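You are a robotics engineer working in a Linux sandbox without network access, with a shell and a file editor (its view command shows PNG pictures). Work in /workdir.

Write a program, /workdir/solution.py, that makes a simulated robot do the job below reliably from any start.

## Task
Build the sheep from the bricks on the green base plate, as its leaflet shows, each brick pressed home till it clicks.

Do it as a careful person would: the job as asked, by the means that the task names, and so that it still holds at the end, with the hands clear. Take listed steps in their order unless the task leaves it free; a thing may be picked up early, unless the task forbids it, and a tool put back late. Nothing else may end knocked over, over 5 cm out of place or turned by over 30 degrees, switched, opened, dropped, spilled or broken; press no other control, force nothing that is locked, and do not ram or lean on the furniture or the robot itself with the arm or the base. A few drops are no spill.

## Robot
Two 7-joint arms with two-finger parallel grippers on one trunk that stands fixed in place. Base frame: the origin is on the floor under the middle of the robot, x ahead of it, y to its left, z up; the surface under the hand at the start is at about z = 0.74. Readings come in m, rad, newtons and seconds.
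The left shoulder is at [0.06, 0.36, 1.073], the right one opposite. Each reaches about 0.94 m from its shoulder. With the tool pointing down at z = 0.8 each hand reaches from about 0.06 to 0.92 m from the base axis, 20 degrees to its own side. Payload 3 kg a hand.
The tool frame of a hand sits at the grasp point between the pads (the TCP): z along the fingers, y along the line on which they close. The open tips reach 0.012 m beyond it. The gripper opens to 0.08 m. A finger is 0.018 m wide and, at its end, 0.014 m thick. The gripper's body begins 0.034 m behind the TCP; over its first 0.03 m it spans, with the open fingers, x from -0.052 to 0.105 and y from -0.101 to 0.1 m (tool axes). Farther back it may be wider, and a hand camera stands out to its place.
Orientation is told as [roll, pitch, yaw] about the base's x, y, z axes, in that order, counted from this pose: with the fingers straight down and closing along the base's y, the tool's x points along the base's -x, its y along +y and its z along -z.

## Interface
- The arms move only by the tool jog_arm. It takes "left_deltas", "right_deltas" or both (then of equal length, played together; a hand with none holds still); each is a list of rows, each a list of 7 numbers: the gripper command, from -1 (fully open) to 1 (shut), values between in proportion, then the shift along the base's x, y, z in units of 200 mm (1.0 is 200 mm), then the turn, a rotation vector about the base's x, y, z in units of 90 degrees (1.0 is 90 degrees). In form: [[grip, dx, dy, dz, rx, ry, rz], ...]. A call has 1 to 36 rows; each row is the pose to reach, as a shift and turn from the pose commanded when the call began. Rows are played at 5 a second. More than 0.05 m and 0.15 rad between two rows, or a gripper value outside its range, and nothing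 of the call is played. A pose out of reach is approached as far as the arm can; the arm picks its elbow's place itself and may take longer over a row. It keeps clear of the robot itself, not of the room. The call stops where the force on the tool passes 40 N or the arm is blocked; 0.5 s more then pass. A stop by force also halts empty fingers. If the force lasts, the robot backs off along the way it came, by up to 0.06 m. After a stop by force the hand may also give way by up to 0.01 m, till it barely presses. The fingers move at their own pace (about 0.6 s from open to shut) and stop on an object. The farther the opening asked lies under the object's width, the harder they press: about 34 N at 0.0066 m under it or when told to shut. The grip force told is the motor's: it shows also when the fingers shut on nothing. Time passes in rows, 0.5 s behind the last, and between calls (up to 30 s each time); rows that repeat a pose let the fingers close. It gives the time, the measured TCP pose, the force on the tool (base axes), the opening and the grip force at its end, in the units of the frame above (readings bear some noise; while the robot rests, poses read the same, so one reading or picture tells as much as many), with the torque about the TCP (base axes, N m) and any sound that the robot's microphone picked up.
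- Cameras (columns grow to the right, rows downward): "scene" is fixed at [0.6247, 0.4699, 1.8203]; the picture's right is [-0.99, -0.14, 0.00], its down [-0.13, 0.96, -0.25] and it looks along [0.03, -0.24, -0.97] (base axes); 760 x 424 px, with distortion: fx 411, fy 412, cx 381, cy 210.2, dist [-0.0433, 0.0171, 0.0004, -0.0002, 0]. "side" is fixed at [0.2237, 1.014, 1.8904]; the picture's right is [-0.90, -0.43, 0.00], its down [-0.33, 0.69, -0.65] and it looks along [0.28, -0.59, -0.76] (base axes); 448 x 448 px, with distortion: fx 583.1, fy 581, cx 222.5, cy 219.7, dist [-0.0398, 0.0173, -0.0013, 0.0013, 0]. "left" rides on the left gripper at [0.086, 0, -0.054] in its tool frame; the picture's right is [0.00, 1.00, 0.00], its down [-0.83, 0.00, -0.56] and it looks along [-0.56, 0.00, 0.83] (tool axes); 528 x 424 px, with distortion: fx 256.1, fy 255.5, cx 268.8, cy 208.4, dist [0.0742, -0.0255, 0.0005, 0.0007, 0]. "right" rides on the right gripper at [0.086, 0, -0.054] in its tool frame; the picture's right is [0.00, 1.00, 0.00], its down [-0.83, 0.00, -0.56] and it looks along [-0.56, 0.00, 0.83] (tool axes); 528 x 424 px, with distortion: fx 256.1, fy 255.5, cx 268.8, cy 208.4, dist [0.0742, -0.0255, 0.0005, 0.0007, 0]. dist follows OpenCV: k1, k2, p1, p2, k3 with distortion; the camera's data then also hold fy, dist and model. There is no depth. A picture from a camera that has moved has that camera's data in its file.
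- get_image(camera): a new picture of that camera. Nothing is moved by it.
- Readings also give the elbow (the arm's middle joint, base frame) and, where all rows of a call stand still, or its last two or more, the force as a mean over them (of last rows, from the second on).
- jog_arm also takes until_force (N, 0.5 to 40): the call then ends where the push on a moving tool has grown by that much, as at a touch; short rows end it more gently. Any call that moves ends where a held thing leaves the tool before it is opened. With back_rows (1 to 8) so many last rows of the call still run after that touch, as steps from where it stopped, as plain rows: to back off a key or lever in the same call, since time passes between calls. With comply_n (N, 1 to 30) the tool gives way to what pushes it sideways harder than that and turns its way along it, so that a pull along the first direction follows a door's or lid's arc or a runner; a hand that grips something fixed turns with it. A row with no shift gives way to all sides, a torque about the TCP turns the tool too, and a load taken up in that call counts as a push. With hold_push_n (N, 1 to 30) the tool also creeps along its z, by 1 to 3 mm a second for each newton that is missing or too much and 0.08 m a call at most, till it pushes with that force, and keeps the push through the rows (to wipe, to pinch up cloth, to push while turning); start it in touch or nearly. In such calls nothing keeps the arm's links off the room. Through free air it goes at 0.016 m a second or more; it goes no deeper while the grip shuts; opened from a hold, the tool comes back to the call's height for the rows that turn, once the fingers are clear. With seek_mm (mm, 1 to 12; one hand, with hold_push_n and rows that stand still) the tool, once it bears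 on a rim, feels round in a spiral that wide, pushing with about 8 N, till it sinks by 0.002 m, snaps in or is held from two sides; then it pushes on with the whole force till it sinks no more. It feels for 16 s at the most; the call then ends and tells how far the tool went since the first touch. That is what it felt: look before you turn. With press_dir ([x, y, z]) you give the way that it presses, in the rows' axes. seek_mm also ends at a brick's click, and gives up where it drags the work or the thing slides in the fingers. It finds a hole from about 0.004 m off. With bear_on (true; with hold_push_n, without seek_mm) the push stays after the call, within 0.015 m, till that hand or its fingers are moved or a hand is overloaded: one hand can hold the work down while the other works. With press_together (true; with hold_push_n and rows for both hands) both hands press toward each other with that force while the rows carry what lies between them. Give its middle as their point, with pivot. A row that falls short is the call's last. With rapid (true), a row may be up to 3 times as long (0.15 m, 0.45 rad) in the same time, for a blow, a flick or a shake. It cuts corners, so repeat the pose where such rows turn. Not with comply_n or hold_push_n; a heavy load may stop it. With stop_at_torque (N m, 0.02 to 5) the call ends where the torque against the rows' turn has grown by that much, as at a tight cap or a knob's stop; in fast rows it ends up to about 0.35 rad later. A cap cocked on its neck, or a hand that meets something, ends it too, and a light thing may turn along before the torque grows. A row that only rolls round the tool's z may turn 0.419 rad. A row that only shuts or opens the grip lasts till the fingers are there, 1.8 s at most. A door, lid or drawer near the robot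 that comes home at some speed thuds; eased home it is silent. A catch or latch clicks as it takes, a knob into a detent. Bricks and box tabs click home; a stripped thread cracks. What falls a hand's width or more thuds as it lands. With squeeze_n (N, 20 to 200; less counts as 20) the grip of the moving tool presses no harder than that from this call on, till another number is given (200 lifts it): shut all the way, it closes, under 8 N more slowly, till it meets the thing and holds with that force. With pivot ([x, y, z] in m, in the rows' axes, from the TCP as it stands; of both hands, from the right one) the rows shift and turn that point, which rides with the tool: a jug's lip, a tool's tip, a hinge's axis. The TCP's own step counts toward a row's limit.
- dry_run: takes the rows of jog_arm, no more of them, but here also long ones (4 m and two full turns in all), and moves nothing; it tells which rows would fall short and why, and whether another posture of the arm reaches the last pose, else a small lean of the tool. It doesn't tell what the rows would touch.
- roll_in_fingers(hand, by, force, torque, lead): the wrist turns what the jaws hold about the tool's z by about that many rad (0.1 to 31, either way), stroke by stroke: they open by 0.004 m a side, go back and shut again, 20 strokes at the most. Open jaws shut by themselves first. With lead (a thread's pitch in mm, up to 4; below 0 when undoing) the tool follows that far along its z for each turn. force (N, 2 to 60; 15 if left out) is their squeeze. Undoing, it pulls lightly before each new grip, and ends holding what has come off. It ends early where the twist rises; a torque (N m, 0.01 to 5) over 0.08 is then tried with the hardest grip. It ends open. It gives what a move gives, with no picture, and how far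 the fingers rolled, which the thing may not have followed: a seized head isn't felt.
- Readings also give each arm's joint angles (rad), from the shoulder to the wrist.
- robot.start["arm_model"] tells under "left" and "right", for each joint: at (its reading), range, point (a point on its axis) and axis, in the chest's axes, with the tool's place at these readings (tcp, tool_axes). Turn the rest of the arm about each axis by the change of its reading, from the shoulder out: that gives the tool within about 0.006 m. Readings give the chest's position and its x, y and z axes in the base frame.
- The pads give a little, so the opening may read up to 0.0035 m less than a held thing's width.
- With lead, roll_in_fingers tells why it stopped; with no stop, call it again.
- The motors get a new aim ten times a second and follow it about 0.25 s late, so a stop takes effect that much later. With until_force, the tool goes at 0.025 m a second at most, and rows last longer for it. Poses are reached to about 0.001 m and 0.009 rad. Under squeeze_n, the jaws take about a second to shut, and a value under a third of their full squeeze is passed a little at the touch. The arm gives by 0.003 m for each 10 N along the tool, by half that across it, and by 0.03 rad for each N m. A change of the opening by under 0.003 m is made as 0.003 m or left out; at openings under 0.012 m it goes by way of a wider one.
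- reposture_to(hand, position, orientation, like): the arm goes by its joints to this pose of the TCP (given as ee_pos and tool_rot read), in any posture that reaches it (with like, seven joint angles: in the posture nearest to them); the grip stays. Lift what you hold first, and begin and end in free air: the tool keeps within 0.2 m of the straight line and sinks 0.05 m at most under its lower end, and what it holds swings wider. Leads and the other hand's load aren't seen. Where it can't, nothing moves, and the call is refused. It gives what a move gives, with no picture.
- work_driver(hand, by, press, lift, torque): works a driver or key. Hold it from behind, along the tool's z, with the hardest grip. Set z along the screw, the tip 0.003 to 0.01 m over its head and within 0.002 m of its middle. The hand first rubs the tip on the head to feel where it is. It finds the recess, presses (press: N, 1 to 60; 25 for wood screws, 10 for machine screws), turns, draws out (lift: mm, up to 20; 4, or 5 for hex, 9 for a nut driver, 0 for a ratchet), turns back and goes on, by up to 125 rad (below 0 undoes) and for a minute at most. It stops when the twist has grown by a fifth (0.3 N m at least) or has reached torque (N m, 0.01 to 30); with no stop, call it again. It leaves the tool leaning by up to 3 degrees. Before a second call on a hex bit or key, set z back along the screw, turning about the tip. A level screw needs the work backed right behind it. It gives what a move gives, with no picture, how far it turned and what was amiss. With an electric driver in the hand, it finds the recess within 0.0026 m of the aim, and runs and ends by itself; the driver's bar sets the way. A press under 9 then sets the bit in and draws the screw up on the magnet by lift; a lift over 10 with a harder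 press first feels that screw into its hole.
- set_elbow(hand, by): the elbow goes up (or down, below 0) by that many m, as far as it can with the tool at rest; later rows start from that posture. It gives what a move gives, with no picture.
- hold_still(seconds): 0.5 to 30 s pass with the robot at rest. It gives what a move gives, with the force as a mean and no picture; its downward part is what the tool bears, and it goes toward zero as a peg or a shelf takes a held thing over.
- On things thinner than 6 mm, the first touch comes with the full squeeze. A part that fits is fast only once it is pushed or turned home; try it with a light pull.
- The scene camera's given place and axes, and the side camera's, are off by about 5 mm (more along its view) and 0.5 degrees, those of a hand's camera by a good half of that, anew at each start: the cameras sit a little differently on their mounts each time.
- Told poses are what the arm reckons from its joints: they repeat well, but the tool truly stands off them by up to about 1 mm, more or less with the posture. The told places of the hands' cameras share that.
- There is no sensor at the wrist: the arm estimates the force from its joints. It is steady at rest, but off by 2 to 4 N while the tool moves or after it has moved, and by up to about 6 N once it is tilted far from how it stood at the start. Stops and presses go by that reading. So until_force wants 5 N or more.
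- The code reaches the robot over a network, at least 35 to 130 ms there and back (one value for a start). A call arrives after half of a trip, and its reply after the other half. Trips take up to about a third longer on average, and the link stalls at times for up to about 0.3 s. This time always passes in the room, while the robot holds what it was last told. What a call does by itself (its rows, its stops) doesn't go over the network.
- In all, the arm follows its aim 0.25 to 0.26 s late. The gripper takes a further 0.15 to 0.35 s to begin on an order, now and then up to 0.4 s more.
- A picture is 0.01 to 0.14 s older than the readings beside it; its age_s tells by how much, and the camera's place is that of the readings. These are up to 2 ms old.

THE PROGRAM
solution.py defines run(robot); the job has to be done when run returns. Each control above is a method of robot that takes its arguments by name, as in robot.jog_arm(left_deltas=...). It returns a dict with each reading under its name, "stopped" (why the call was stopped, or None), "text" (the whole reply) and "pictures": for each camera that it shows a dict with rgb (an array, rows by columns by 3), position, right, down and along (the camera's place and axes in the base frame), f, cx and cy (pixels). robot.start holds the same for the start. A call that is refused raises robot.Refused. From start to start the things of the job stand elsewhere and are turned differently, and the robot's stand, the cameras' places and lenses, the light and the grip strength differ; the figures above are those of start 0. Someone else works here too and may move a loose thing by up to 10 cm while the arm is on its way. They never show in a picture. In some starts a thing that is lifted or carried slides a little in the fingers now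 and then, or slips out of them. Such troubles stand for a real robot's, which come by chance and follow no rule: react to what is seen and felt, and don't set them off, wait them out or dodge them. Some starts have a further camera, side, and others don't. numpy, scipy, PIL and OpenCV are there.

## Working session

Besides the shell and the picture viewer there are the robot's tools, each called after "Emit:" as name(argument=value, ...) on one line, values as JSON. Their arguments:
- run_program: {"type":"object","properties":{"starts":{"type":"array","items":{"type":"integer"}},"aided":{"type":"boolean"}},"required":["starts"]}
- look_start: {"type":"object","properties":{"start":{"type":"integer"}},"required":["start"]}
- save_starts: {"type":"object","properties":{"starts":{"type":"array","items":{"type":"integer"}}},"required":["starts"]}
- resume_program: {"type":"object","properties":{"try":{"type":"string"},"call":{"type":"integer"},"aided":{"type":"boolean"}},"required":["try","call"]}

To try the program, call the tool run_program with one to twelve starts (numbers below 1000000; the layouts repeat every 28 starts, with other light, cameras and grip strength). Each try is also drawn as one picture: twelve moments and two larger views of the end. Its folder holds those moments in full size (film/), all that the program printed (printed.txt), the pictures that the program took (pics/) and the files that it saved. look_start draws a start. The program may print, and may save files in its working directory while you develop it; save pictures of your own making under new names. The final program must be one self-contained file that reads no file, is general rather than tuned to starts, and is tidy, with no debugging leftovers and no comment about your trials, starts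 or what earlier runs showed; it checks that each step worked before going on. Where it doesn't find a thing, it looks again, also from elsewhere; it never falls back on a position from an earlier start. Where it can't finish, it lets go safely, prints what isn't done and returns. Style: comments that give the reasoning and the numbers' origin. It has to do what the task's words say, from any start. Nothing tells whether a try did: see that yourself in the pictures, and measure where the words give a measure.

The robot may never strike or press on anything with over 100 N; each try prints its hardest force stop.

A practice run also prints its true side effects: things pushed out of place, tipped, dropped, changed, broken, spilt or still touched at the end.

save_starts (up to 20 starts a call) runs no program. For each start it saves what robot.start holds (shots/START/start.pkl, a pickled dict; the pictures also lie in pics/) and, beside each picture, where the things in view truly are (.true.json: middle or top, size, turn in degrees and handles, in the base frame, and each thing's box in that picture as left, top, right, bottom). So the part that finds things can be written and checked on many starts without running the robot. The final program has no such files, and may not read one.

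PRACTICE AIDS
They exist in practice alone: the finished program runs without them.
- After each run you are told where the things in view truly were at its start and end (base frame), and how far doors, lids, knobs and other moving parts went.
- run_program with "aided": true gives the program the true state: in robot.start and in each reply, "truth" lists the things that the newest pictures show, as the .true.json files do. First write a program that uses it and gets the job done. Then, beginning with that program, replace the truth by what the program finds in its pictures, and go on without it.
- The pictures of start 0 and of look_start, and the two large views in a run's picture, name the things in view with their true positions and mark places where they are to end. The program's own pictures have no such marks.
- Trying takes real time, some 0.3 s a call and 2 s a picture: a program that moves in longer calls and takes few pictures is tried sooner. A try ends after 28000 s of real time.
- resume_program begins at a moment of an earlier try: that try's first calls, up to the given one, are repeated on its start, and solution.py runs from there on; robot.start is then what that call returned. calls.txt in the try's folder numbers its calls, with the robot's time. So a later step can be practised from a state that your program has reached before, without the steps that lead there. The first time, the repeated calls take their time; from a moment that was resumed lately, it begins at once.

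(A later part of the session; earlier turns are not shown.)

```bash
cd /workdir && wc src/* && cat build.sh
```

```text
   315   1817  13978 src/a_geom.py
   228   1428  11136 src/b_view.py
   236   1387  11519 src/c_hand.py
   219   1536  11958 src/d_find.py
   130    811   7146 src/e_table.py
   239   1781  13498 src/f_plan.py
   132    955   7559 src/f_stray.py
   529   2823  25906 src/g_job.py
  2028  12538 102700 total
#!/bin/bash
cd /workdir; cat src/*.py harness.py > main.py
if [ "$1" = final ]; then cat src/*.py | grep -v '#DEV$' > solution.py; else cp main.py solution.py; fi
if [ "$1" = prep ]; then echo "ONLY_PREPARE = True" >> solution.py; fi
```

```bash
cd /workdir && cat src/a_geom.py src/b_view.py src/c_hand.py
```

```text
import contextlib
import functools
import itertools
import re

import cv2
import numpy as np
from scipy.spatial import ConvexHull
from scipy.spatial.transform import Rotation

# ----------------------------------------------------------------------------
# Frames (4 x 4 matrices; metres and radians throughout)
# ----------------------------------------------------------------------------


def frame(xyz=(0, 0, 0), turn=(0, 0, 0)):
    """A frame from its origin and a rotation vector."""
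    t = np.eye(4)
    t[:3, :3] = cv2.Rodrigues(np.array(turn, float))[0]
    t[:3, 3] = xyz
    return t


def flat(x, y, z, yaw):
    return frame((x, y, z), (0, 0, yaw))


def inverse(t):
    r = np.eye(4)
    r[:3, :3] = t[:3, :3].T
    r[:3, 3] = -t[:3, :3].T @ t[:3, 3]
    return r


def apply(t, points):
    return np.asarray(points) @ t[:3, :3].T + t[:3, 3]


def rotvec(t):
    return Rotation.from_matrix(t[:3, :3]).as_rotvec()


def yaw_of(t):
    return np.arctan2(t[1, 0], t[0, 0])


def wrap(angle, period=2 * np.pi):
    return (angle + period / 2) % period - period / 2


def raised(t, height):
    return frame((0, 0, height)) @ t


def box(x, y, z):
    """Corners of a box from its (low, high) extents."""
    return np.array(list(itertools.product(x, y, z)), float)


class Solid:
    """A convex body: its corners and the planes that bound it."""

    def __init__(self, corners, planes=None):
        self.corners = np.asarray(corners, float)
        if planes is None:
            planes = np.unique(ConvexHull(self.corners).equations.round(7), axis=0)
        self.planes = planes

    def moved(self, t):
        return Solid(apply(t, self.corners), self.planes @ inverse(t))

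    def surface(self, spacing):
        """Points spread over its faces."""
        axes = [np.linspace(low, high, int((high - low) / spacing) + 2)
                for low, high in zip(self.corners.min(axis=0), self.corners.max(axis=0))]
        grid = np.stack(np.meshgrid(*axes), axis=-1).reshape(-1, 3)
        return np.vstack([self.corners, grid[np.abs(self.depth(grid)) < spacing / 3]])

    def lift_needed(self, points, margin):
        """How far the points must rise to pass over the body, grown by margin."""
        low, high = self.corners.min(axis=0) - margin, self.corners.max(axis=0) + margin
        points = points[(points < high).all(axis=1) & (points[:, :2] > low[:2]).all(axis=1)]
        planes = self.planes[self.planes[:, 2] > -0.01]
        within = margin - points @ planes[:, :3].T - planes[:, 3]
        return (within / np.maximum(planes[:, 2], 1e-6)).min(axis=1).max(initial=0.0)

    def heights_at(self, x, y):
        """Where a plumb line enters the body from below, and where it leaves it."""
        planes = self.planes[np.abs(self.planes[:, 2]) > 0.01]
        z = -planes @ (x, y, 0, 1) / planes[:, 2]
        return z[planes[:, 2] < 0].max(), z[planes[:, 2] > 0].min()

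    def depth(self, points):
        """How deep each point lies inside the body; below 0 outside."""
        return -(points @ self.planes[:, :3].T + self.planes[:, 3]).max(axis=-1)

    def hides(self, points, eye, margin):
        """Which points the body, grown by margin, hides from the eye."""
        out = points @ self.planes[:, :3].T + self.planes[:, 3] - margin
        rate = (eye - points) @ self.planes[:, :3].T
        cross = -out / np.where(np.abs(rate) < 1e-12, 1e-12, rate)
        enter = np.where(rate < 0, cross, 0).max(axis=1)
        leave = np.where(rate >= 0, cross, 1).min(axis=1)
        return np.maximum(enter, 0) < leave


# ----------------------------------------------------------------------------
# The bricks
# ----------------------------------------------------------------------------

TABLE = 0.74          # the height of its top
PITCH = 0.016         # from stud to stud
LAYER = 0.0064        # a plate's height; a brick has three
PLAY = 0.00027        # a bevelled wall shows this far inside the stud grid
STUD_HEIGHT = 0.004
STUD_RADIUS = 0.0047
HOLE_RADIUS = 0.00285
SLOPE_LIP = 0.007     # the upright strip at the foot of a slope


class Model:
    """Bodies, studs and the edges a camera can see, in a frame of their own.

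    Each row of edges is one sample: its point, its tangent, and 1 if the edge is
    known to be darker on its inner side, as the rim of a stud's hole is.
    """

    def __init__(self, solids, studs, edges):
        self.solids, self.studs, self.edges = solids, studs, edges

    def moved(self, t):
        edges = np.c_[apply(t, self.edges[:, :3]), self.edges[:, 3:6] @ t[:3, :3].T, self.edges[:, 6]]
        return Model([s.moved(t) for s in self.solids], apply(t, self.studs), edges)

    def __add__(self, other):
        return Model(self.solids + other.solids, np.vstack([self.studs, other.studs]),
                     np.vstack([self.edges, other.edges]))

    def seen_edges(self, eye, blockers=()):
        """The edge samples in sight of the eye; blockers are other solids."""
        edges = self.edges
        for solids, margin in ((self.solids, -0.00015), (blockers, 0.0005)):
            for solid in solids:
                edges = edges[~solid.hides(edges[:, :3], eye, margin)]
        # A stud's hole shows only from above it.
        sight = eye - edges[:, :3]
        shown = (edges[:, 6] == 0) | (sight[:, 2] > 0.15 * np.linalg.norm(sight, axis=1))
        edges, sight = edges[shown], sight[shown]
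        # A stud hides a point if the line of sight passes it below its top.
        if len(self.studs) and len(edges) and sight[:, 2].min() > 0:
            run = sight[:, None, :2] / sight[:, None, 2:]
            away = self.studs[None] - edges[:, None, :3]
            rise = (away[..., :2] * run).sum(-1) / np.maximum((run ** 2).sum(-1), 1e-9)
            top = away[..., 2] + STUD_HEIGHT
            rise = np.clip(rise, np.maximum(away[..., 2], 0), top)
            miss = np.linalg.norm(away[..., :2] - run * rise[..., None], axis=-1)
            edges = edges[~((miss < STUD_RADIUS + 0.0003) & (top > 0.0005)).any(axis=1)]
        return edges


def line_samples(a, b, dark=False):
    """A sample each millimetre, sparing the corners, where edges meet."""
    a, b = np.array(a, float), np.array(b, float)
    length = np.linalg.norm(b - a)
    along = np.arange(0.001, length - 0.0008, 0.001)[:, None]
    way = (b - a) / length
    return np.c_[a + along * way, np.tile([*way, dark], (len(along), 1))]


def circle_samples(middle, radius, count, dark=False):
    angle = (np.arange(count) + 0.5) * 2 * np.pi / count
    cos, sin, zero = np.cos(angle), np.sin(angle), np.zeros(count)
    return np.c_[middle + radius * np.c_[cos, sin, zero], -sin, cos, zero, zero + dark]


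class Shape:
    """A kind of brick. Its frame sits in the middle of its underside, x along
    its length; a slope falls toward +x."""

    def __init__(self, long, wide, layers, form="box"):
        self.form, self.height = form, layers * LAYER
        self.half = np.array([long, wide]) * PITCH / 2 - PLAY
        self.size = np.array([*2 * self.half, self.height + STUD_HEIGHT])
        self.middle = np.array([0, 0, self.size[2] / 2])
        # The turn after which the shape looks the same again.
        self.period = 2 * np.pi / (1 if form == "slope" else 4 if long == wide else 2)
        (hx, hy), h = self.half, self.height
        columns = (np.arange(long) - (long - 1) / 2) * PITCH
        rows = (np.arange(wide) - (wide - 1) / 2) * PITCH
        if form == "round":
            edges = [circle_samples((0, 0, z), hx, 96) for z in (0, h)]
            corners = np.vstack([circle_samples((0, 0, z), hx, 24)[:, :3] for z in (0, h)])
        else:
            side = [(-hx, 0), (hx, 0), (hx, h), (-hx, h)]
            if form == "slope":
                side[2:3] = [(hx, SLOPE_LIP), (0, h)]
                columns = columns[:1]
            corners = [(x, y, z) for x, z in side for y in (-hy, hy)]
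            edges = [line_samples((x, -hy, z), (x, hy, z)) for x, z in side]
            for (x0, z0), (x1, z1) in zip(side, side[1:] + side[:1]):
                edges += [line_samples((x0, y, z0), (x1, y, z1)) for y in (-hy, hy)]
        studs = np.array([(x, y, h) for x in columns for y in rows])
        edges += [circle_samples(s + (0, 0, STUD_HEIGHT), HOLE_RADIUS, 16, True) for s in studs]
        self.model = Model([Solid(corners)], studs, np.vstack(edges))
        ring = np.vstack([circle_samples((0, 0, z), STUD_RADIUS, 8)[:, :3]
                          for z in (0, STUD_HEIGHT)])
        self.outlines = [self.model.solids[0].corners] + [s + ring for s in studs]
        self.hull = Solid(np.vstack(self.outlines))
        self.skin = self.hull.surface(0.006)

    def between_walls(self, axis):
        """The part that lies between two opposite faces, where jaws can hold it. From
        front to back, that is no more of a slope than the strip at its foot."""
        extents = [(-self.half[0], self.half[0]), (-self.half[1], self.half[1]), (0, self.height)]
        if self.form == "slope" and axis == 0:
            extents[2] = (0, SLOPE_LIP)
        if self.form == "slope" and axis == 2:
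            extents[0] = (-self.half[0], 0)
        return Solid(box(*extents))


BASE = Shape(10, 6, 1)
SHAPES = {
    "2x2 brick": Shape(2, 2, 3), "2x3 brick": Shape(3, 2, 3), "2x4 brick": Shape(4, 2, 3),
    "1x2 brick": Shape(2, 1, 3), "slope": Shape(2, 2, 3, "slope"),
    "round brick": Shape(2, 2, 3, "round"), "2x2 plate": Shape(2, 2, 1),
    "2x4 plate": Shape(4, 2, 1), "2x6 plate": Shape(6, 2, 1), "1x4 plate": Shape(4, 1, 1),
}


class Step:
    """One brick of the leaflet and its seat in the base plate's frame. Where it
    goes in beside another, aside is the way that leads off that one."""

    def __init__(self, colour, shape, x, y, layer, quarter_turns=0, aside=(0, 0)):
        self.kind, self.shape = (colour, shape), SHAPES[shape]
        self.name, self.aside = f"{colour} {shape}", np.array([*aside, 0.0])
        self.seat = flat(x * PITCH, y * PITCH, (1 + layer) * LAYER, quarter_turns * np.pi / 2)

    def studs_under(self, studs):
        """Those of the studs that this brick sits on."""
        local = np.abs(apply(inverse(self.seat), studs))
        return studs[(local < [*self.shape.half, 0.001]).all(axis=1)]


# The leaflet's steps 2 to 10, in its order (step 1 is the base plate). A brick's
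# middle is counted in studs from the plate's middle, x toward the sheep's head,
# and its underside in plate heights above the plate.
SHEEP = [
    Step("black", "2x2 brick", -2, 0, 0),                      # 2: hind legs
    Step("black", "2x2 brick", 2, 0, 0),                       #    forelegs
    Step("white", "2x6 plate", 0, 0, 3),                       # 3: belly
    Step("white", "2x4 brick", -2, 0, 4),                      # 4: lower body
    Step("white", "2x4 brick", 2, 0, 4, aside=(1, 0)),
    Step("white", "slope", -3, 0, 7, 2),                       # 5: rump
    Step("white", "2x4 brick", 0, 0, 7, aside=(1, 0)),         #    upper body
    Step("white", "2x2 brick", 3, 0, 7, aside=(1, 0)),
    Step("white", "2x4 plate", 0, 0, 10),                      # 6: back
    Step("red", "2x2 plate", 3, 0, 10, aside=(1, 0)),          #    collar
    Step("black", "2x3 brick", 3.5, 0, 11),                    # 7: head
    Step("black", "1x4 plate", 2.5, 0, 14, 1),                 # 8: ears
    Step("black", "slope", 4, 0, 14, aside=(1, 0)),            #    face
    Step("white", "1x2 brick", 2.5, 0, 15, 1, aside=(-1, 0)),  # 9: tuft
    Step("yellow", "round brick", -4, -2, 0, aside=(0, -1)),   # 10: by the rump
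]
KINDS = sorted({step.kind for step in SHEEP})
# BUILT[n] is the base plate with the first n bricks on it.
BUILT = list(itertools.accumulate((step.shape.model.moved(step.seat) for step in SHEEP),
                                  initial=BASE.model))


# ----------------------------------------------------------------------------
# The hand (tool axes: z along the fingers, y across the jaws, the camera at +x)
# ----------------------------------------------------------------------------

TIP = 0.012           # the fingertips reach this far beyond the tool's origin
FULL_OPENING = 0.08
# The gripper's body, the camera, the box opposite it, and the wrist.
HAND_BODY = np.vstack([Solid(box(*extents)).surface(0.01) for extents in (
    ((-0.025, 0.025), (-0.101, 0.101), (-0.115, -0.034)),
    ((0.025, 0.105), (-0.017, 0.017), (-0.095, -0.054)),
    ((-0.052, -0.025), (-0.017, 0.017), (-0.095, -0.054)),
    ((-0.06, 0.06), (-0.06, 0.06), (-0.25, -0.115)))])


def finger_solids(opening):
    """Each finger as its pad and the shank that flares out above it."""
    solids = []
    for side in (-1, 1):
        y = side * (opening / 2 + np.array([0, 0.0145, 0.006, 0.011, 0.027]))
        solids.append(Solid(box((-0.009, 0.009), y[:2], (-0.007, TIP))))
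        solids.append(Solid(np.vstack([box((-0.009, 0.009), (y[2], y[1]), (-0.006,)),
                                       box((-0.011, 0.011), y[3:], (-0.022, -0.04))])))
    return solids


@functools.lru_cache(maxsize=64)
def hand_points(opening):
    """Points all over the hand, to test it against what stands on the table."""
    return np.vstack([HAND_BODY, *(finger.surface(0.005) for finger in finger_solids(opening))])


def pad_edges(opening):
    """The outline of the dark rubber pads as the hand's camera sees it, run round
    anticlockwise. The sizes are measured on the gripper."""
    half, top, end = 0.009, -0.006, 0.0089
    edges = []
    for side in (-1, 1):
        inner, back, side_back = side * (opening / 2 + np.array([0.002, 0.0085, 0.0094]))
        for a, b in (((half, inner, end), (half, side_back, end)),
                     ((half, side_back, end), (half, side_back, top)),
                     ((half, back, top), (-half, back, top)),
                     ((-half, back, top), (-half, inner, top))):
            edges.append(line_samples(*(a, b)[::-side], dark=True))
    return np.vstack(edges)


# ----------------------------------------------------------------------------
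# Pictures, and fitting models to their edges
# ----------------------------------------------------------------------------


class View:
    """A picture with its camera's frame (x right, y down, z along the view)."""

    def __init__(self, picture, tool, mount, opening):
        self.tool, self.camera = tool, tool @ mount
        self.fingers = [solid.moved(tool) for solid in finger_solids(opening)]
        self.carried = []
        self.focal = np.array([picture["f"], picture.get("fy", picture["f"])])
        self.centre = np.array([picture["cx"], picture["cy"]])
        self.dist = np.array(picture.get("dist", np.zeros(5)), float)
        self.image = cv2.GaussianBlur(np.asarray(picture["rgb"], np.float32), (0, 0), 0.7)
        self.size = np.array(self.image.shape[1::-1])

    @property
    def eye(self):
        return self.camera[:3, 3]

    def pixels(self, local):
        """Pixels of points given in the camera's frame (OpenCV's lens model)."""
< truncated lines 342-471 >
...cv2.BORDER_REPLICATE)
                     for k in (0.7, -0.7))
    slope = steepness(ahead - behind, edges[:, 6]) / 1.4
    return poses[(slope / (slope + 2 * FAINT_EDGE)).mean(axis=1).argmax()]


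def steps_within(limit, step):
    count = int(round(limit / step))
    return np.arange(-count, count + 1) * step


def slid(pose, x, y, yaw):
    """A pose shifted over the table and turned about its own origin."""
    moved = frame(turn=(0, 0, yaw)) @ pose
    moved[:3, 3] = pose[:3, 3] + (x, y, 0)
    return moved


def fit_on_table(view, model, pose, shift=0.003, turn=0.05, blockers=()):
    """Refine the pose of a thing that lies on the table; gives it and its quality."""
    pixel = np.linalg.norm(view.eye - pose[:3, 3]) / view.focal[0]
    size = np.linalg.norm(model.edges[:, :2], axis=1).max()
    grid = steps_within(shift, max(pixel, shift / 8))
    turned = [slid(pose, 0, 0, yaw) for yaw in steps_within(turn, max(pixel / size, turn / 6))]
    shifts = np.zeros((len(grid) ** 2, 4, 4))
    shifts[:, :2, 3] = list(itertools.product(grid, grid))
    pose = best_pose(view, view.edges_of(model, pose, blockers),
                     (np.array(turned)[:, None] + shifts).reshape(-1, 4, 4))
    back = inverse(view.camera)
    x, quality = fit_edges([(view, view.edges_of(model, pose, blockers),
                             lambda x: back @ slid(pose, *x))], (0.005, 0.005, 0.2))
    return slid(pose, *x), quality


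def fit_in_space(views, model, pose, spread, blockers=(), **options):
    """Refine a pose in all six ways; spread holds three shifts and three turns."""
    x, quality = fit_edges([(view, view.edges_of(model, pose, blockers),
                             lambda x, seen=inverse(view.camera) @ pose: seen @ frame(x[:3], x[3:]))
                            for view in views], spread, **options)
    return pose @ frame(x[:3], x[3:]), quality


def told_camera(picture):
    u, _, vt = np.linalg.svd(np.array([picture[k] for k in ("right", "down", "along")]).T)
    camera = np.eye(4)
    camera[:3, :3], camera[:3, 3] = u @ vt, picture["position"]
    return camera


def fit_mount(view, opening):
    """Where the camera truly sits on the hand, from where it sees the pads.

    Its told place is off by some 3 mm and 0.3 degrees. The pads fix it best right
    between the jaws, which is where it matters. Gives the mount and its quality.
    """
    edges, grid = pad_edges(opening), steps_within(0.011, 0.0008)
    shifts = np.tile(np.eye(4), (len(grid) ** 3, 1, 1))
    shifts[:, :3, 3] = list(itertools.product(grid, grid, grid))
    seen = inverse(view.camera) @ best_pose(view, edges, view.tool @ shifts)
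    x, quality = fit_edges([(view, edges, lambda x: frame(x[:3], x[3:]) @ seen)],
                           [0.003] * 6)
    return inverse(frame(x[:3], x[3:]) @ seen), quality


def level_mount(view, opening, model, plate):
    """A better mount from the pads and the base plate together. The plate is
    wide and lies at a known height, so it tells the distance that the pads can't."""
    seen, lying = inverse(view.camera) @ view.tool, inverse(view.tool)
    x, _ = fit_edges([(view, pad_edges(opening), lambda x: seen @ frame(x[:3], x[3:6])),
                      (view, view.edges_of(model, plate),
                       lambda x: seen @ frame(x[:3], x[3:6]) @ lying @ slid(plate, *x[6:]))],
                     [0.003] * 6 + [0.005, 0.005, 0.1])
    return inverse(seen @ frame(x[:3], x[3:6]))


# ----------------------------------------------------------------------------
# Moving a hand. Its pose is (x, y, z, yaw, tilt): the jaws always stay level,
# and a tilt above 0 swings the camera up, so that it looks more steeply down.
# ----------------------------------------------------------------------------

UP = np.array([0, 0, 1.0, 0, 0])
JAW_ROOM = 0.008  # the jaws open this much wider than a brick
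EMPTY = 0.004     # jaws that have shut this far hold nothing
UPPER_ARM, FOREARM = 0.327, 0.393  # from joint to joint, by the arm's model


class Snag(Exception):
    """Something went otherwise than planned, so the step must be begun afresh."""


class Stopped(Snag):
    """The hand has met something."""


class OutOfReach(Snag):
    """The arm has fallen short of a pose."""


class Lost(Snag):
    """A brick lies in some unknown way near a spot; with None for that, anywhere."""

    def __init__(self, step, spot):
        super().__init__(f"the {step.name} has gone astray")
        self.step, self.spot = step, spot


def tool_frame(pose):
    return flat(*pose[:4]) @ frame(turn=(0, pose[4], 0)) @ np.diag([-1.0, 1, -1, 1])


def pose_of(tool):
    yaw = np.arctan2(-tool[0, 1], tool[1, 1])
    forward = tool[0, 2] * np.cos(yaw) + tool[1, 2] * np.sin(yaw)
    return np.array([*tool[:3, 3], yaw, np.arctan2(-forward, -tool[2, 2])])


def pose_bringing(held, target):
    """The hand's pose that brings a brick, held thus in the tool's frame, to the target."""
    pose = pose_of(target @ inverse(held))
    pose[:3] += target[:3, 3] - (tool_frame(pose) @ held)[:3, 3]
    return pose


def jaw_width(shape, held):
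    """The width of a brick between the jaws, as held in the tool's frame."""
    return shape.size[np.abs(held[1, :3]).argmax()]


def squared(shape, lying):
    """How a brick is held, in the tool's frame, once the jaws have shut on it as it
    lay: they turn it till its walls are flat on the pads, and centre it."""
    line = lying[1, :3]
    axis = np.abs(line).argmax()
    wall = lying[:3, :3] @ (line * ((1, 1, 0) if shape.form == "round" and axis < 2 else np.eye(3)[axis]))
    turn = np.cross(wall, (0, 1, 0))
    held = frame(turn=turn * np.arctan2(np.linalg.norm(turn), wall[1]) / max(np.linalg.norm(turn), 1e-9)) @ lying
    held[1, 3] -= apply(held, shape.middle)[1]
    return held


def is_near(pose, other, shift, turn):
    return (np.abs(pose - other) < [shift] * 3 + [turn] * 2).all()


def between(start, goal, count):
    """Even steps from start to goal, without the start."""
    return np.linspace(start, goal, int(np.ceil(max(count, 1))) + 1)[1:]


class Hand:
    """One arm with its gripper and camera. While it holds a brick, load is that
    brick's step and held its pose in the tool's frame."""

    def __init__(self, robot, side):
        self.robot, self.side = robot, side
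        model = robot.start["arm_model"][side]
        self.shoulder = np.add(model["point"][0], robot.start["chest position"])
        # The last joint turns 164 degrees either way from this yaw (counted from
        # the direction in which the arm points).
        self.middle_yaw = np.mean(model["range"][6]) * np.sign(model["axis"][6][2])
        self.easy_joints = robot.start[f"{side}_joint angles"]
        self.sounds, self.load, self.held, self.unreached = [], None, None, []
        self.note(robot.start)
        self.aim, self.commanded, self.asked_opening = self.pose, self.tool, self.opening
        self.mount = inverse(self.tool) @ told_camera(robot.start["pictures"][side])
        self.calibrated = self.levelled = False

    def note(self, reply):
        turn = Rotation.from_euler("xyz", reply[f"{self.side}_tool_rot"]).as_rotvec()
        self.tool = frame(reply[f"{self.side}_ee_pos"], turn) @ tool_frame(np.zeros(5))
        self.pose = self.unwound(pose_of(self.tool))
        self.opening = reply[f"{self.side}_opening"]
        _, _, self.upper_arm_roll, _, self.forearm_roll, *_ = reply[f"{self.side}_joint angles"]
        self.force = np.array(reply[f"{self.side}_contact_force"])
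        self.sounds += re.findall("click|pop", str(reply.get("heard", "")))

    def polar(self, pose):
        """A pose as (radius, bearing, z, twist, tilt) about the shoulder; the twist
        tells how far the wrist stands from the middle of its range."""
        x, y = pose[:2] - self.shoulder[:2]
        bearing = np.arctan2(y, x)
        return np.array([np.hypot(x, y), bearing, pose[2],
                         wrap(pose[3] - bearing - self.middle_yaw), pose[4]])

    def from_polar(self, polar):
        radius, bearing, z, twist, tilt = polar
        x, y = self.shoulder[:2] + radius * np.array([np.cos(bearing), np.sin(bearing)])
        return np.array([x, y, z, bearing + self.middle_yaw + twist, tilt])

    def unwound(self, pose):
        """The same pose with its yaw counted as the wrist must turn to get there."""
        return self.from_polar(self.polar(pose))

    def reaches(self, pose, spare=0.0):
        """Whether the arm can take a pose with its elbow up. By its model the wrist's joint
        lies 0.207 m behind the tool and 0.088 m aside, and gets 0.2 to 0.719 m from the shoulder."""
        axis = tool_frame(pose)[:3, 2]
        out = pose[:3] - 0.207 * axis - self.shoulder
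        aside = out - axis * (out @ axis)
        wrist = out - 0.088 * aside / np.linalg.norm(aside)
        stretch = np.linalg.norm(wrist)
        if not 0.215 + spare < stretch < 0.712 - spare:
            return False
        # The forearm's axis is kinked by 0.21 rad against the line from the elbow.
        dip = np.arcsin(-wrist[2] / stretch) + 0.21 + np.arccos(
            (FOREARM ** 2 + stretch ** 2 - UPPER_ARM ** 2) / (2 * FOREARM * stretch))
        forearm = flat(0, 0, 0, np.arctan2(wrist[1], wrist[0])) @ frame(turn=(0, dip, 0))
        _, swerve, rise = axis @ forearm[:3, :3]
        # The wrist lifts the fingers 0.58 rad out of that line at most. It can point them
        # sideways only while they hang below it, or it flips over; and that twists the tool.
        return (rise < 0.48 - 3 * spare and abs(swerve) < 0.2 + 2 * max(0.1 - rise, 0)
                and abs(self.polar(pose)[3] + 1.2 * swerve) < 2.65 - 5 * spare
                and not any(is_near(self.unwound(pose), other, 0.02, 0.15) for other in self.unreached))

    def row(self, shift, turn):
        """A row of jog_arm, which counts in units of 0.2 m and 90 degrees."""
        grip = float(np.clip(1 - 2 * self.asked_opening / FULL_OPENING, -1, 1))
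        return [grip, *np.divide(shift, 0.2), *np.divide(turn, np.pi / 2)]

    def play(self, poses, **options):
        """Run through poses and come to rest at the last; raises Snag if stopped."""
        # 16 rows turn by less than half a turn, so their rotation vectors never wrap.
        for first in range(0, len(poses), 16):
            part, back = np.array(poses[first:first + 16]), inverse(self.commanded)
            # The robot keeps its commanded pose to 0.1 mm and 1 mrad. Finer poses would be
            # rounded there, and from call to call the two accounts would drift apart.
            part[:, :3] = part[:, :3].round(4)
            part[:, 3:] += wrap(part[:, 3:]).round(3) - wrap(part[:, 3:])
            rows = [self.row(pose[:3] - self.commanded[:3, 3], rotvec(tool_frame(pose) @ back))
                    for pose in [*part, part[-1]]]
            try:
                reply = self.robot.jog_arm(**{f"{self.side}_deltas": rows}, **options)
            except self.robot.Refused as refusal:
                raise OutOfReach(f"a move of the {self.side} arm was refused") from refusal
            self.note(reply)
            short = next((key for key in reply if "out of reach" in key), None)
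            trouble = reply["stopped"] or short
            self.aim = self.pose if trouble else part[-1]
            self.commanded = self.tool if trouble else tool_frame(self.aim)
            if self.load and ("left the tool" in str(trouble) or self.opening < EMPTY):
                step, self.load = self.load, None
                raise Lost(step, self.pose[:3])
            if trouble:
                raise (OutOfReach if short else Stopped)(f"the {self.side} arm stopped: {trouble}")

    def sweep(self, poses):
        """Run through poses in free air. Left to itself the arm lets its elbow wander
        round, and in the end jams its shoulder; so the elbow is set upright on the way."""
        for first in range(0, len(poses), 16):
            self.play(poses[first:first + 16])
            if abs(self.upper_arm_roll) > 0.4:
                with contextlib.suppress(self.robot.Refused):
                    self.note(self.robot.set_elbow(hand=self.side, by=0.2))

    @property
    def tangled(self):
        """Whether a pose out of reach has left the arm wound up, or the jaws off level."""
        return abs(self.upper_arm_roll) > 1.4 or abs(self.forearm_roll) > 2 or abs(self.commanded[2, 1]) > 0.05

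    def untangle(self, goal):
        """Rise as the hand stands, draw back toward a pose high up, and only there let
        the joints swing round to the posture that they had at the start."""
        rise, way = np.array([0, 0, 0.12]), goal[:3] - self.pose[:3]
        for shifts in (between(0 * rise, rise, 6), between(0 * rise, way - rise, np.linalg.norm(way - rise) / 0.04)):
            self.note(self.robot.jog_arm(**{f"{self.side}_deltas": [self.row(shift, (0, 0, 0)) for shift in shifts]}))
        with contextlib.suppress(self.robot.Refused):
            self.note(self.robot.reposture_to(hand=self.side, position=list(goal[:3]), like=self.easy_joints,
                                              orientation=[0, goal[4], wrap(goal[3])]))
        self.aim, self.commanded = self.pose, self.tool

    def move(self, goal, stride=0.04, **options):
        """Go straight to a pose."""
        way = self.unwound(goal) - self.aim
        count = max(np.linalg.norm(way[:3]) / stride, np.linalg.norm(way[3:]) / 0.12)
        self.play(between(self.aim, self.aim + way, count), **options)

    def set_opening(self, opening):
        self.asked_opening = opening
        self.play([self.aim] * 3)

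    def lower(self, goal):
        """Go down to a pose, or till something is touched; tells whether it got there."""
        with contextlib.suppress(Stopped):
            self.move(goal, 0.004, until_force=12)
        return self.pose[2] < goal[2] + 0.002

    def let_go(self, opening):
        """Open the jaws so wide, and rise clear of what they held."""
        self.load = None
        self.set_opening(min(opening, FULL_OPENING))
        self.move(self.aim + 0.04 * UP, 0.01)

    def look(self):
        picture = self.robot.get_image(camera=self.side)["pictures"][self.side]
        if not self.calibrated and self.opening > FULL_OPENING - 0.002:
            mount, quality = fit_mount(View(picture, self.tool, self.mount, self.opening), self.opening)
            if quality > 0.6:
                self.mount, self.calibrated = mount, True
        view = View(picture, self.tool, self.mount, self.opening)
        if self.load:
            view.carried = [self.load.shape.hull.moved(self.tool @ self.held)]
        return view

    def points(self):
        """Points all over the hand and what it holds, in the tool's frame."""
        points = hand_points(round(max(self.opening, self.asked_opening), 3))
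        if self.load:
            points = np.vstack([points, apply(self.held, self.load.shape.skin)])
        return points
```

```bash
cd /workdir && sed -n 26,165p src/b_view.py
```

```text
        """Pixels of points given in the camera's frame (OpenCV's lens model)."""
        depth = np.maximum(local[..., 2], 1e-3)
        x, y = local[..., 0] / depth, local[..., 1] / depth
        k1, k2, p1, p2, k3 = self.dist
        # The polynomial folds back far outside the picture, so it is capped there.
        r2 = np.minimum(x * x + y * y, 2.0)
        radial = 1 + r2 * (k1 + r2 * (k2 + r2 * k3))
        bent = np.stack([x * radial + 2 * p1 * x * y + p2 * (r2 + 2 * x * x),
                         y * radial + 2 * p2 * x * y + p1 * (r2 + 2 * y * y)], axis=-1)
        return bent * self.focal + self.centre

    def project(self, points):
        return self.pixels(apply(inverse(self.camera), points))

    def inside(self, pixels, border=3):
        return ((pixels >= border) & (pixels <= self.size - 1 - border)).all(axis=-1)

    def on_level(self, pixels, z):
        """Where the pixels' lines of sight meet the height z."""
        bent = ((np.asarray(pixels, float) - self.centre) / self.focal).reshape(-1, 1, 2)
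        plain = cv2.undistortPoints(bent, np.eye(3), self.dist).reshape(-1, 2)
        rays = np.c_[plain, np.ones(len(plain))] @ self.camera[:3, :3].T
        return self.eye + rays * ((z - self.eye[2]) / np.minimum(rays[:, 2], -1e-3))[:, None]

    def edges_of(self, model, pose, blockers=()):
        """The edge samples of a model at this pose that the picture can show."""
        back = inverse(pose)
        others = [s.moved(back) for s in [*self.fingers, *blockers]]
        edges = model.seen_edges(apply(back, self.eye), others)
        return edges[self.inside(self.project(apply(pose, edges[:, :3])), 6)]

    def across(self, edges, to_camera):
        """Pixels of edge samples, and the directions across the edges there
        (outward on a circle seen from above)."""
        points, tangents = edges[:, :3], edges[:, 3:6]
        at = self.pixels(apply(to_camera, points))
        along = self.pixels(apply(to_camera, points + 1e-4 * tangents)) - at
        along /= np.maximum(np.linalg.norm(along, axis=1, keepdims=True), 1e-9)
        return at, np.c_[-along[:, 1], along[:, 0]]

    def contrast(self, at, normals, dark, reach):
        """Offsets across each edge (pixels) and the colour's slope at them."""
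        offsets = np.arange(-reach - 0.5, reach + 0.6, 0.5)
        spots = at[:, None] + normals[:, None] * offsets[:, None]
        sideways = 0.8 * np.c_[normals[:, 1], -normals[:, 0]][:, None]
        colour = sum(cv2.remap(self.image, (spots + k * sideways).astype(np.float32), None,
                               cv2.INTER_CUBIC, borderMode=cv2.BORDER_REPLICATE)
                     for k in (-1, 0, 1)) / 3
        return offsets[1:-1], steepness(colour[:, 2:] - colour[:, :-2], dark[:, None])


FAINT_EDGE = 5.0  # grey levels a pixel: some five times what the grain gives
# The share of a model's edges that is found. The right thing gives 0.5 to 0.8, and down
# to 0.3 where it is black on black or white on white; a wrong place gives about 0.2.
GOOD_FIT, POOR_FIT = 0.42, 0.27


def steepness(change, dark):
    """The size of a change of colour. Where the inner side is known to be dark,
    only a rise counts; that tells a hole's rim from the stud's outer edge."""
    fits = (dark == 0) | (change.sum(axis=-1) > 0)
    return np.linalg.norm(change, axis=-1) * fits


def sureness(slope):
    return slope ** 2 / (slope ** 2 + FAINT_EDGE ** 2)


def edge_offsets(view, at, normals, dark, reach):
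    """For each sample the offset to the clearest edge nearby, and how sure that is."""
    offsets, slope = view.contrast(at, normals, dark, np.ceil(reach) + 0.5)
    left, mid, right = slope[:, :-2], slope[:, 1:-1], slope[:, 2:]
    peak = (mid >= left) & (mid > right)
    bend = np.minimum(left - 2 * mid + right, -1e-6)
    where = offsets[1:-1] + np.clip(0.25 * (left - right) / bend, -0.25, 0.25)
    merit = peak * np.sqrt(mid) * sureness(mid) * np.exp(-(where / reach) ** 2)
    best = np.arange(len(at)), merit.argmax(axis=1)
    return where[best], (peak * sureness(mid))[best]


def fit_edges(terms, spread, reaches=(2, 1.5, 1, 1)):
    """Find the parameters that lay model edges on the edges of pictures.

    terms holds (view, edges, function from the parameters to the model's frame
    in the camera's). The parameters start at 0, and spread tells how far each
    is expected to stray from there. Each round seeks the edges within one of the
    reaches (pixels). Gives the parameters and the share of edge found.
    """
    spread = np.array(spread, float)
    x = np.zeros(len(spread))
    terms = [term for term in terms if len(term[1])]
    if not terms:
        return x, 0.0
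    for reach in reaches:
        rows, misses, weights = [], [], []
        for view, edges, to_camera in terms:
            now = to_camera(x)
            at, normals = view.across(edges, now)
            offset, sure = edge_offsets(view, at, normals, edges[:, 6], reach)
            row = np.zeros((len(at), len(x)))
            for k, nudge in enumerate(np.eye(len(x)) * 1e-5):
                nudged = to_camera(x + nudge)
                if not np.array_equal(nudged, now):
                    shift = view.pixels(apply(nudged, edges[:, :3])) - at
                    row[:, k] = (shift * normals).sum(axis=1) / 1e-5
            rows.append(row)
            misses.append(offset)
            weights.append(sure)
        rows, misses, weights = np.vstack(rows), np.hstack(misses), np.hstack(weights)
        change = np.zeros(len(x))
        for _ in range(6):
            # Cauchy weights shed samples that caught a wrong edge. A sample counts
            # as good to one pixel only, since its neighbours share its error.
            w = weights / (1 + ((misses - rows @ change) / (0.4 * reach)) ** 2)
            change = np.linalg.solve(rows.T @ (rows * w[:, None]) + np.diag(spread ** -2),
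                                     rows.T @ (w * misses) - x / spread ** 2)
        x += change
    return x, float(np.mean(weights * np.exp(-((misses - rows @ change) / 0.7) ** 2)))


def best_pose(view, edges, poses):
    """Of many poses of a model, the one whose edges meet the most contrast."""
    if len(edges) == 0:
        return poses[len(poses) // 2]
    edges = edges[np.random.default_rng(0).permutation(len(edges))[:400]]
    points = edges[:, :3]
    to_camera = inverse(view.camera) @ np.array(poses)
    _, normals = view.across(edges, to_camera[len(poses) // 2])
    at = view.pixels(points @ to_camera[:, :3, :3].transpose(0, 2, 1) + to_camera[:, None, :3, 3])
    ahead, behind = (cv2.remap(view.image, (at + k * normals).astype(np.float32), None,
                               cv2.INTER_LINEAR, borderMode=cv2.BORDER_REPLICATE)
                     for k in (0.7, -0.7))
    slope = steepness(ahead - behind, edges[:, 6]) / 1.4
    return poses[(slope / (slope + 2 * FAINT_EDGE)).mean(axis=1).argmax()]


def steps_within(limit, step):
    count = int(round(limit / step))
    return np.arange(-count, count + 1) * step
```

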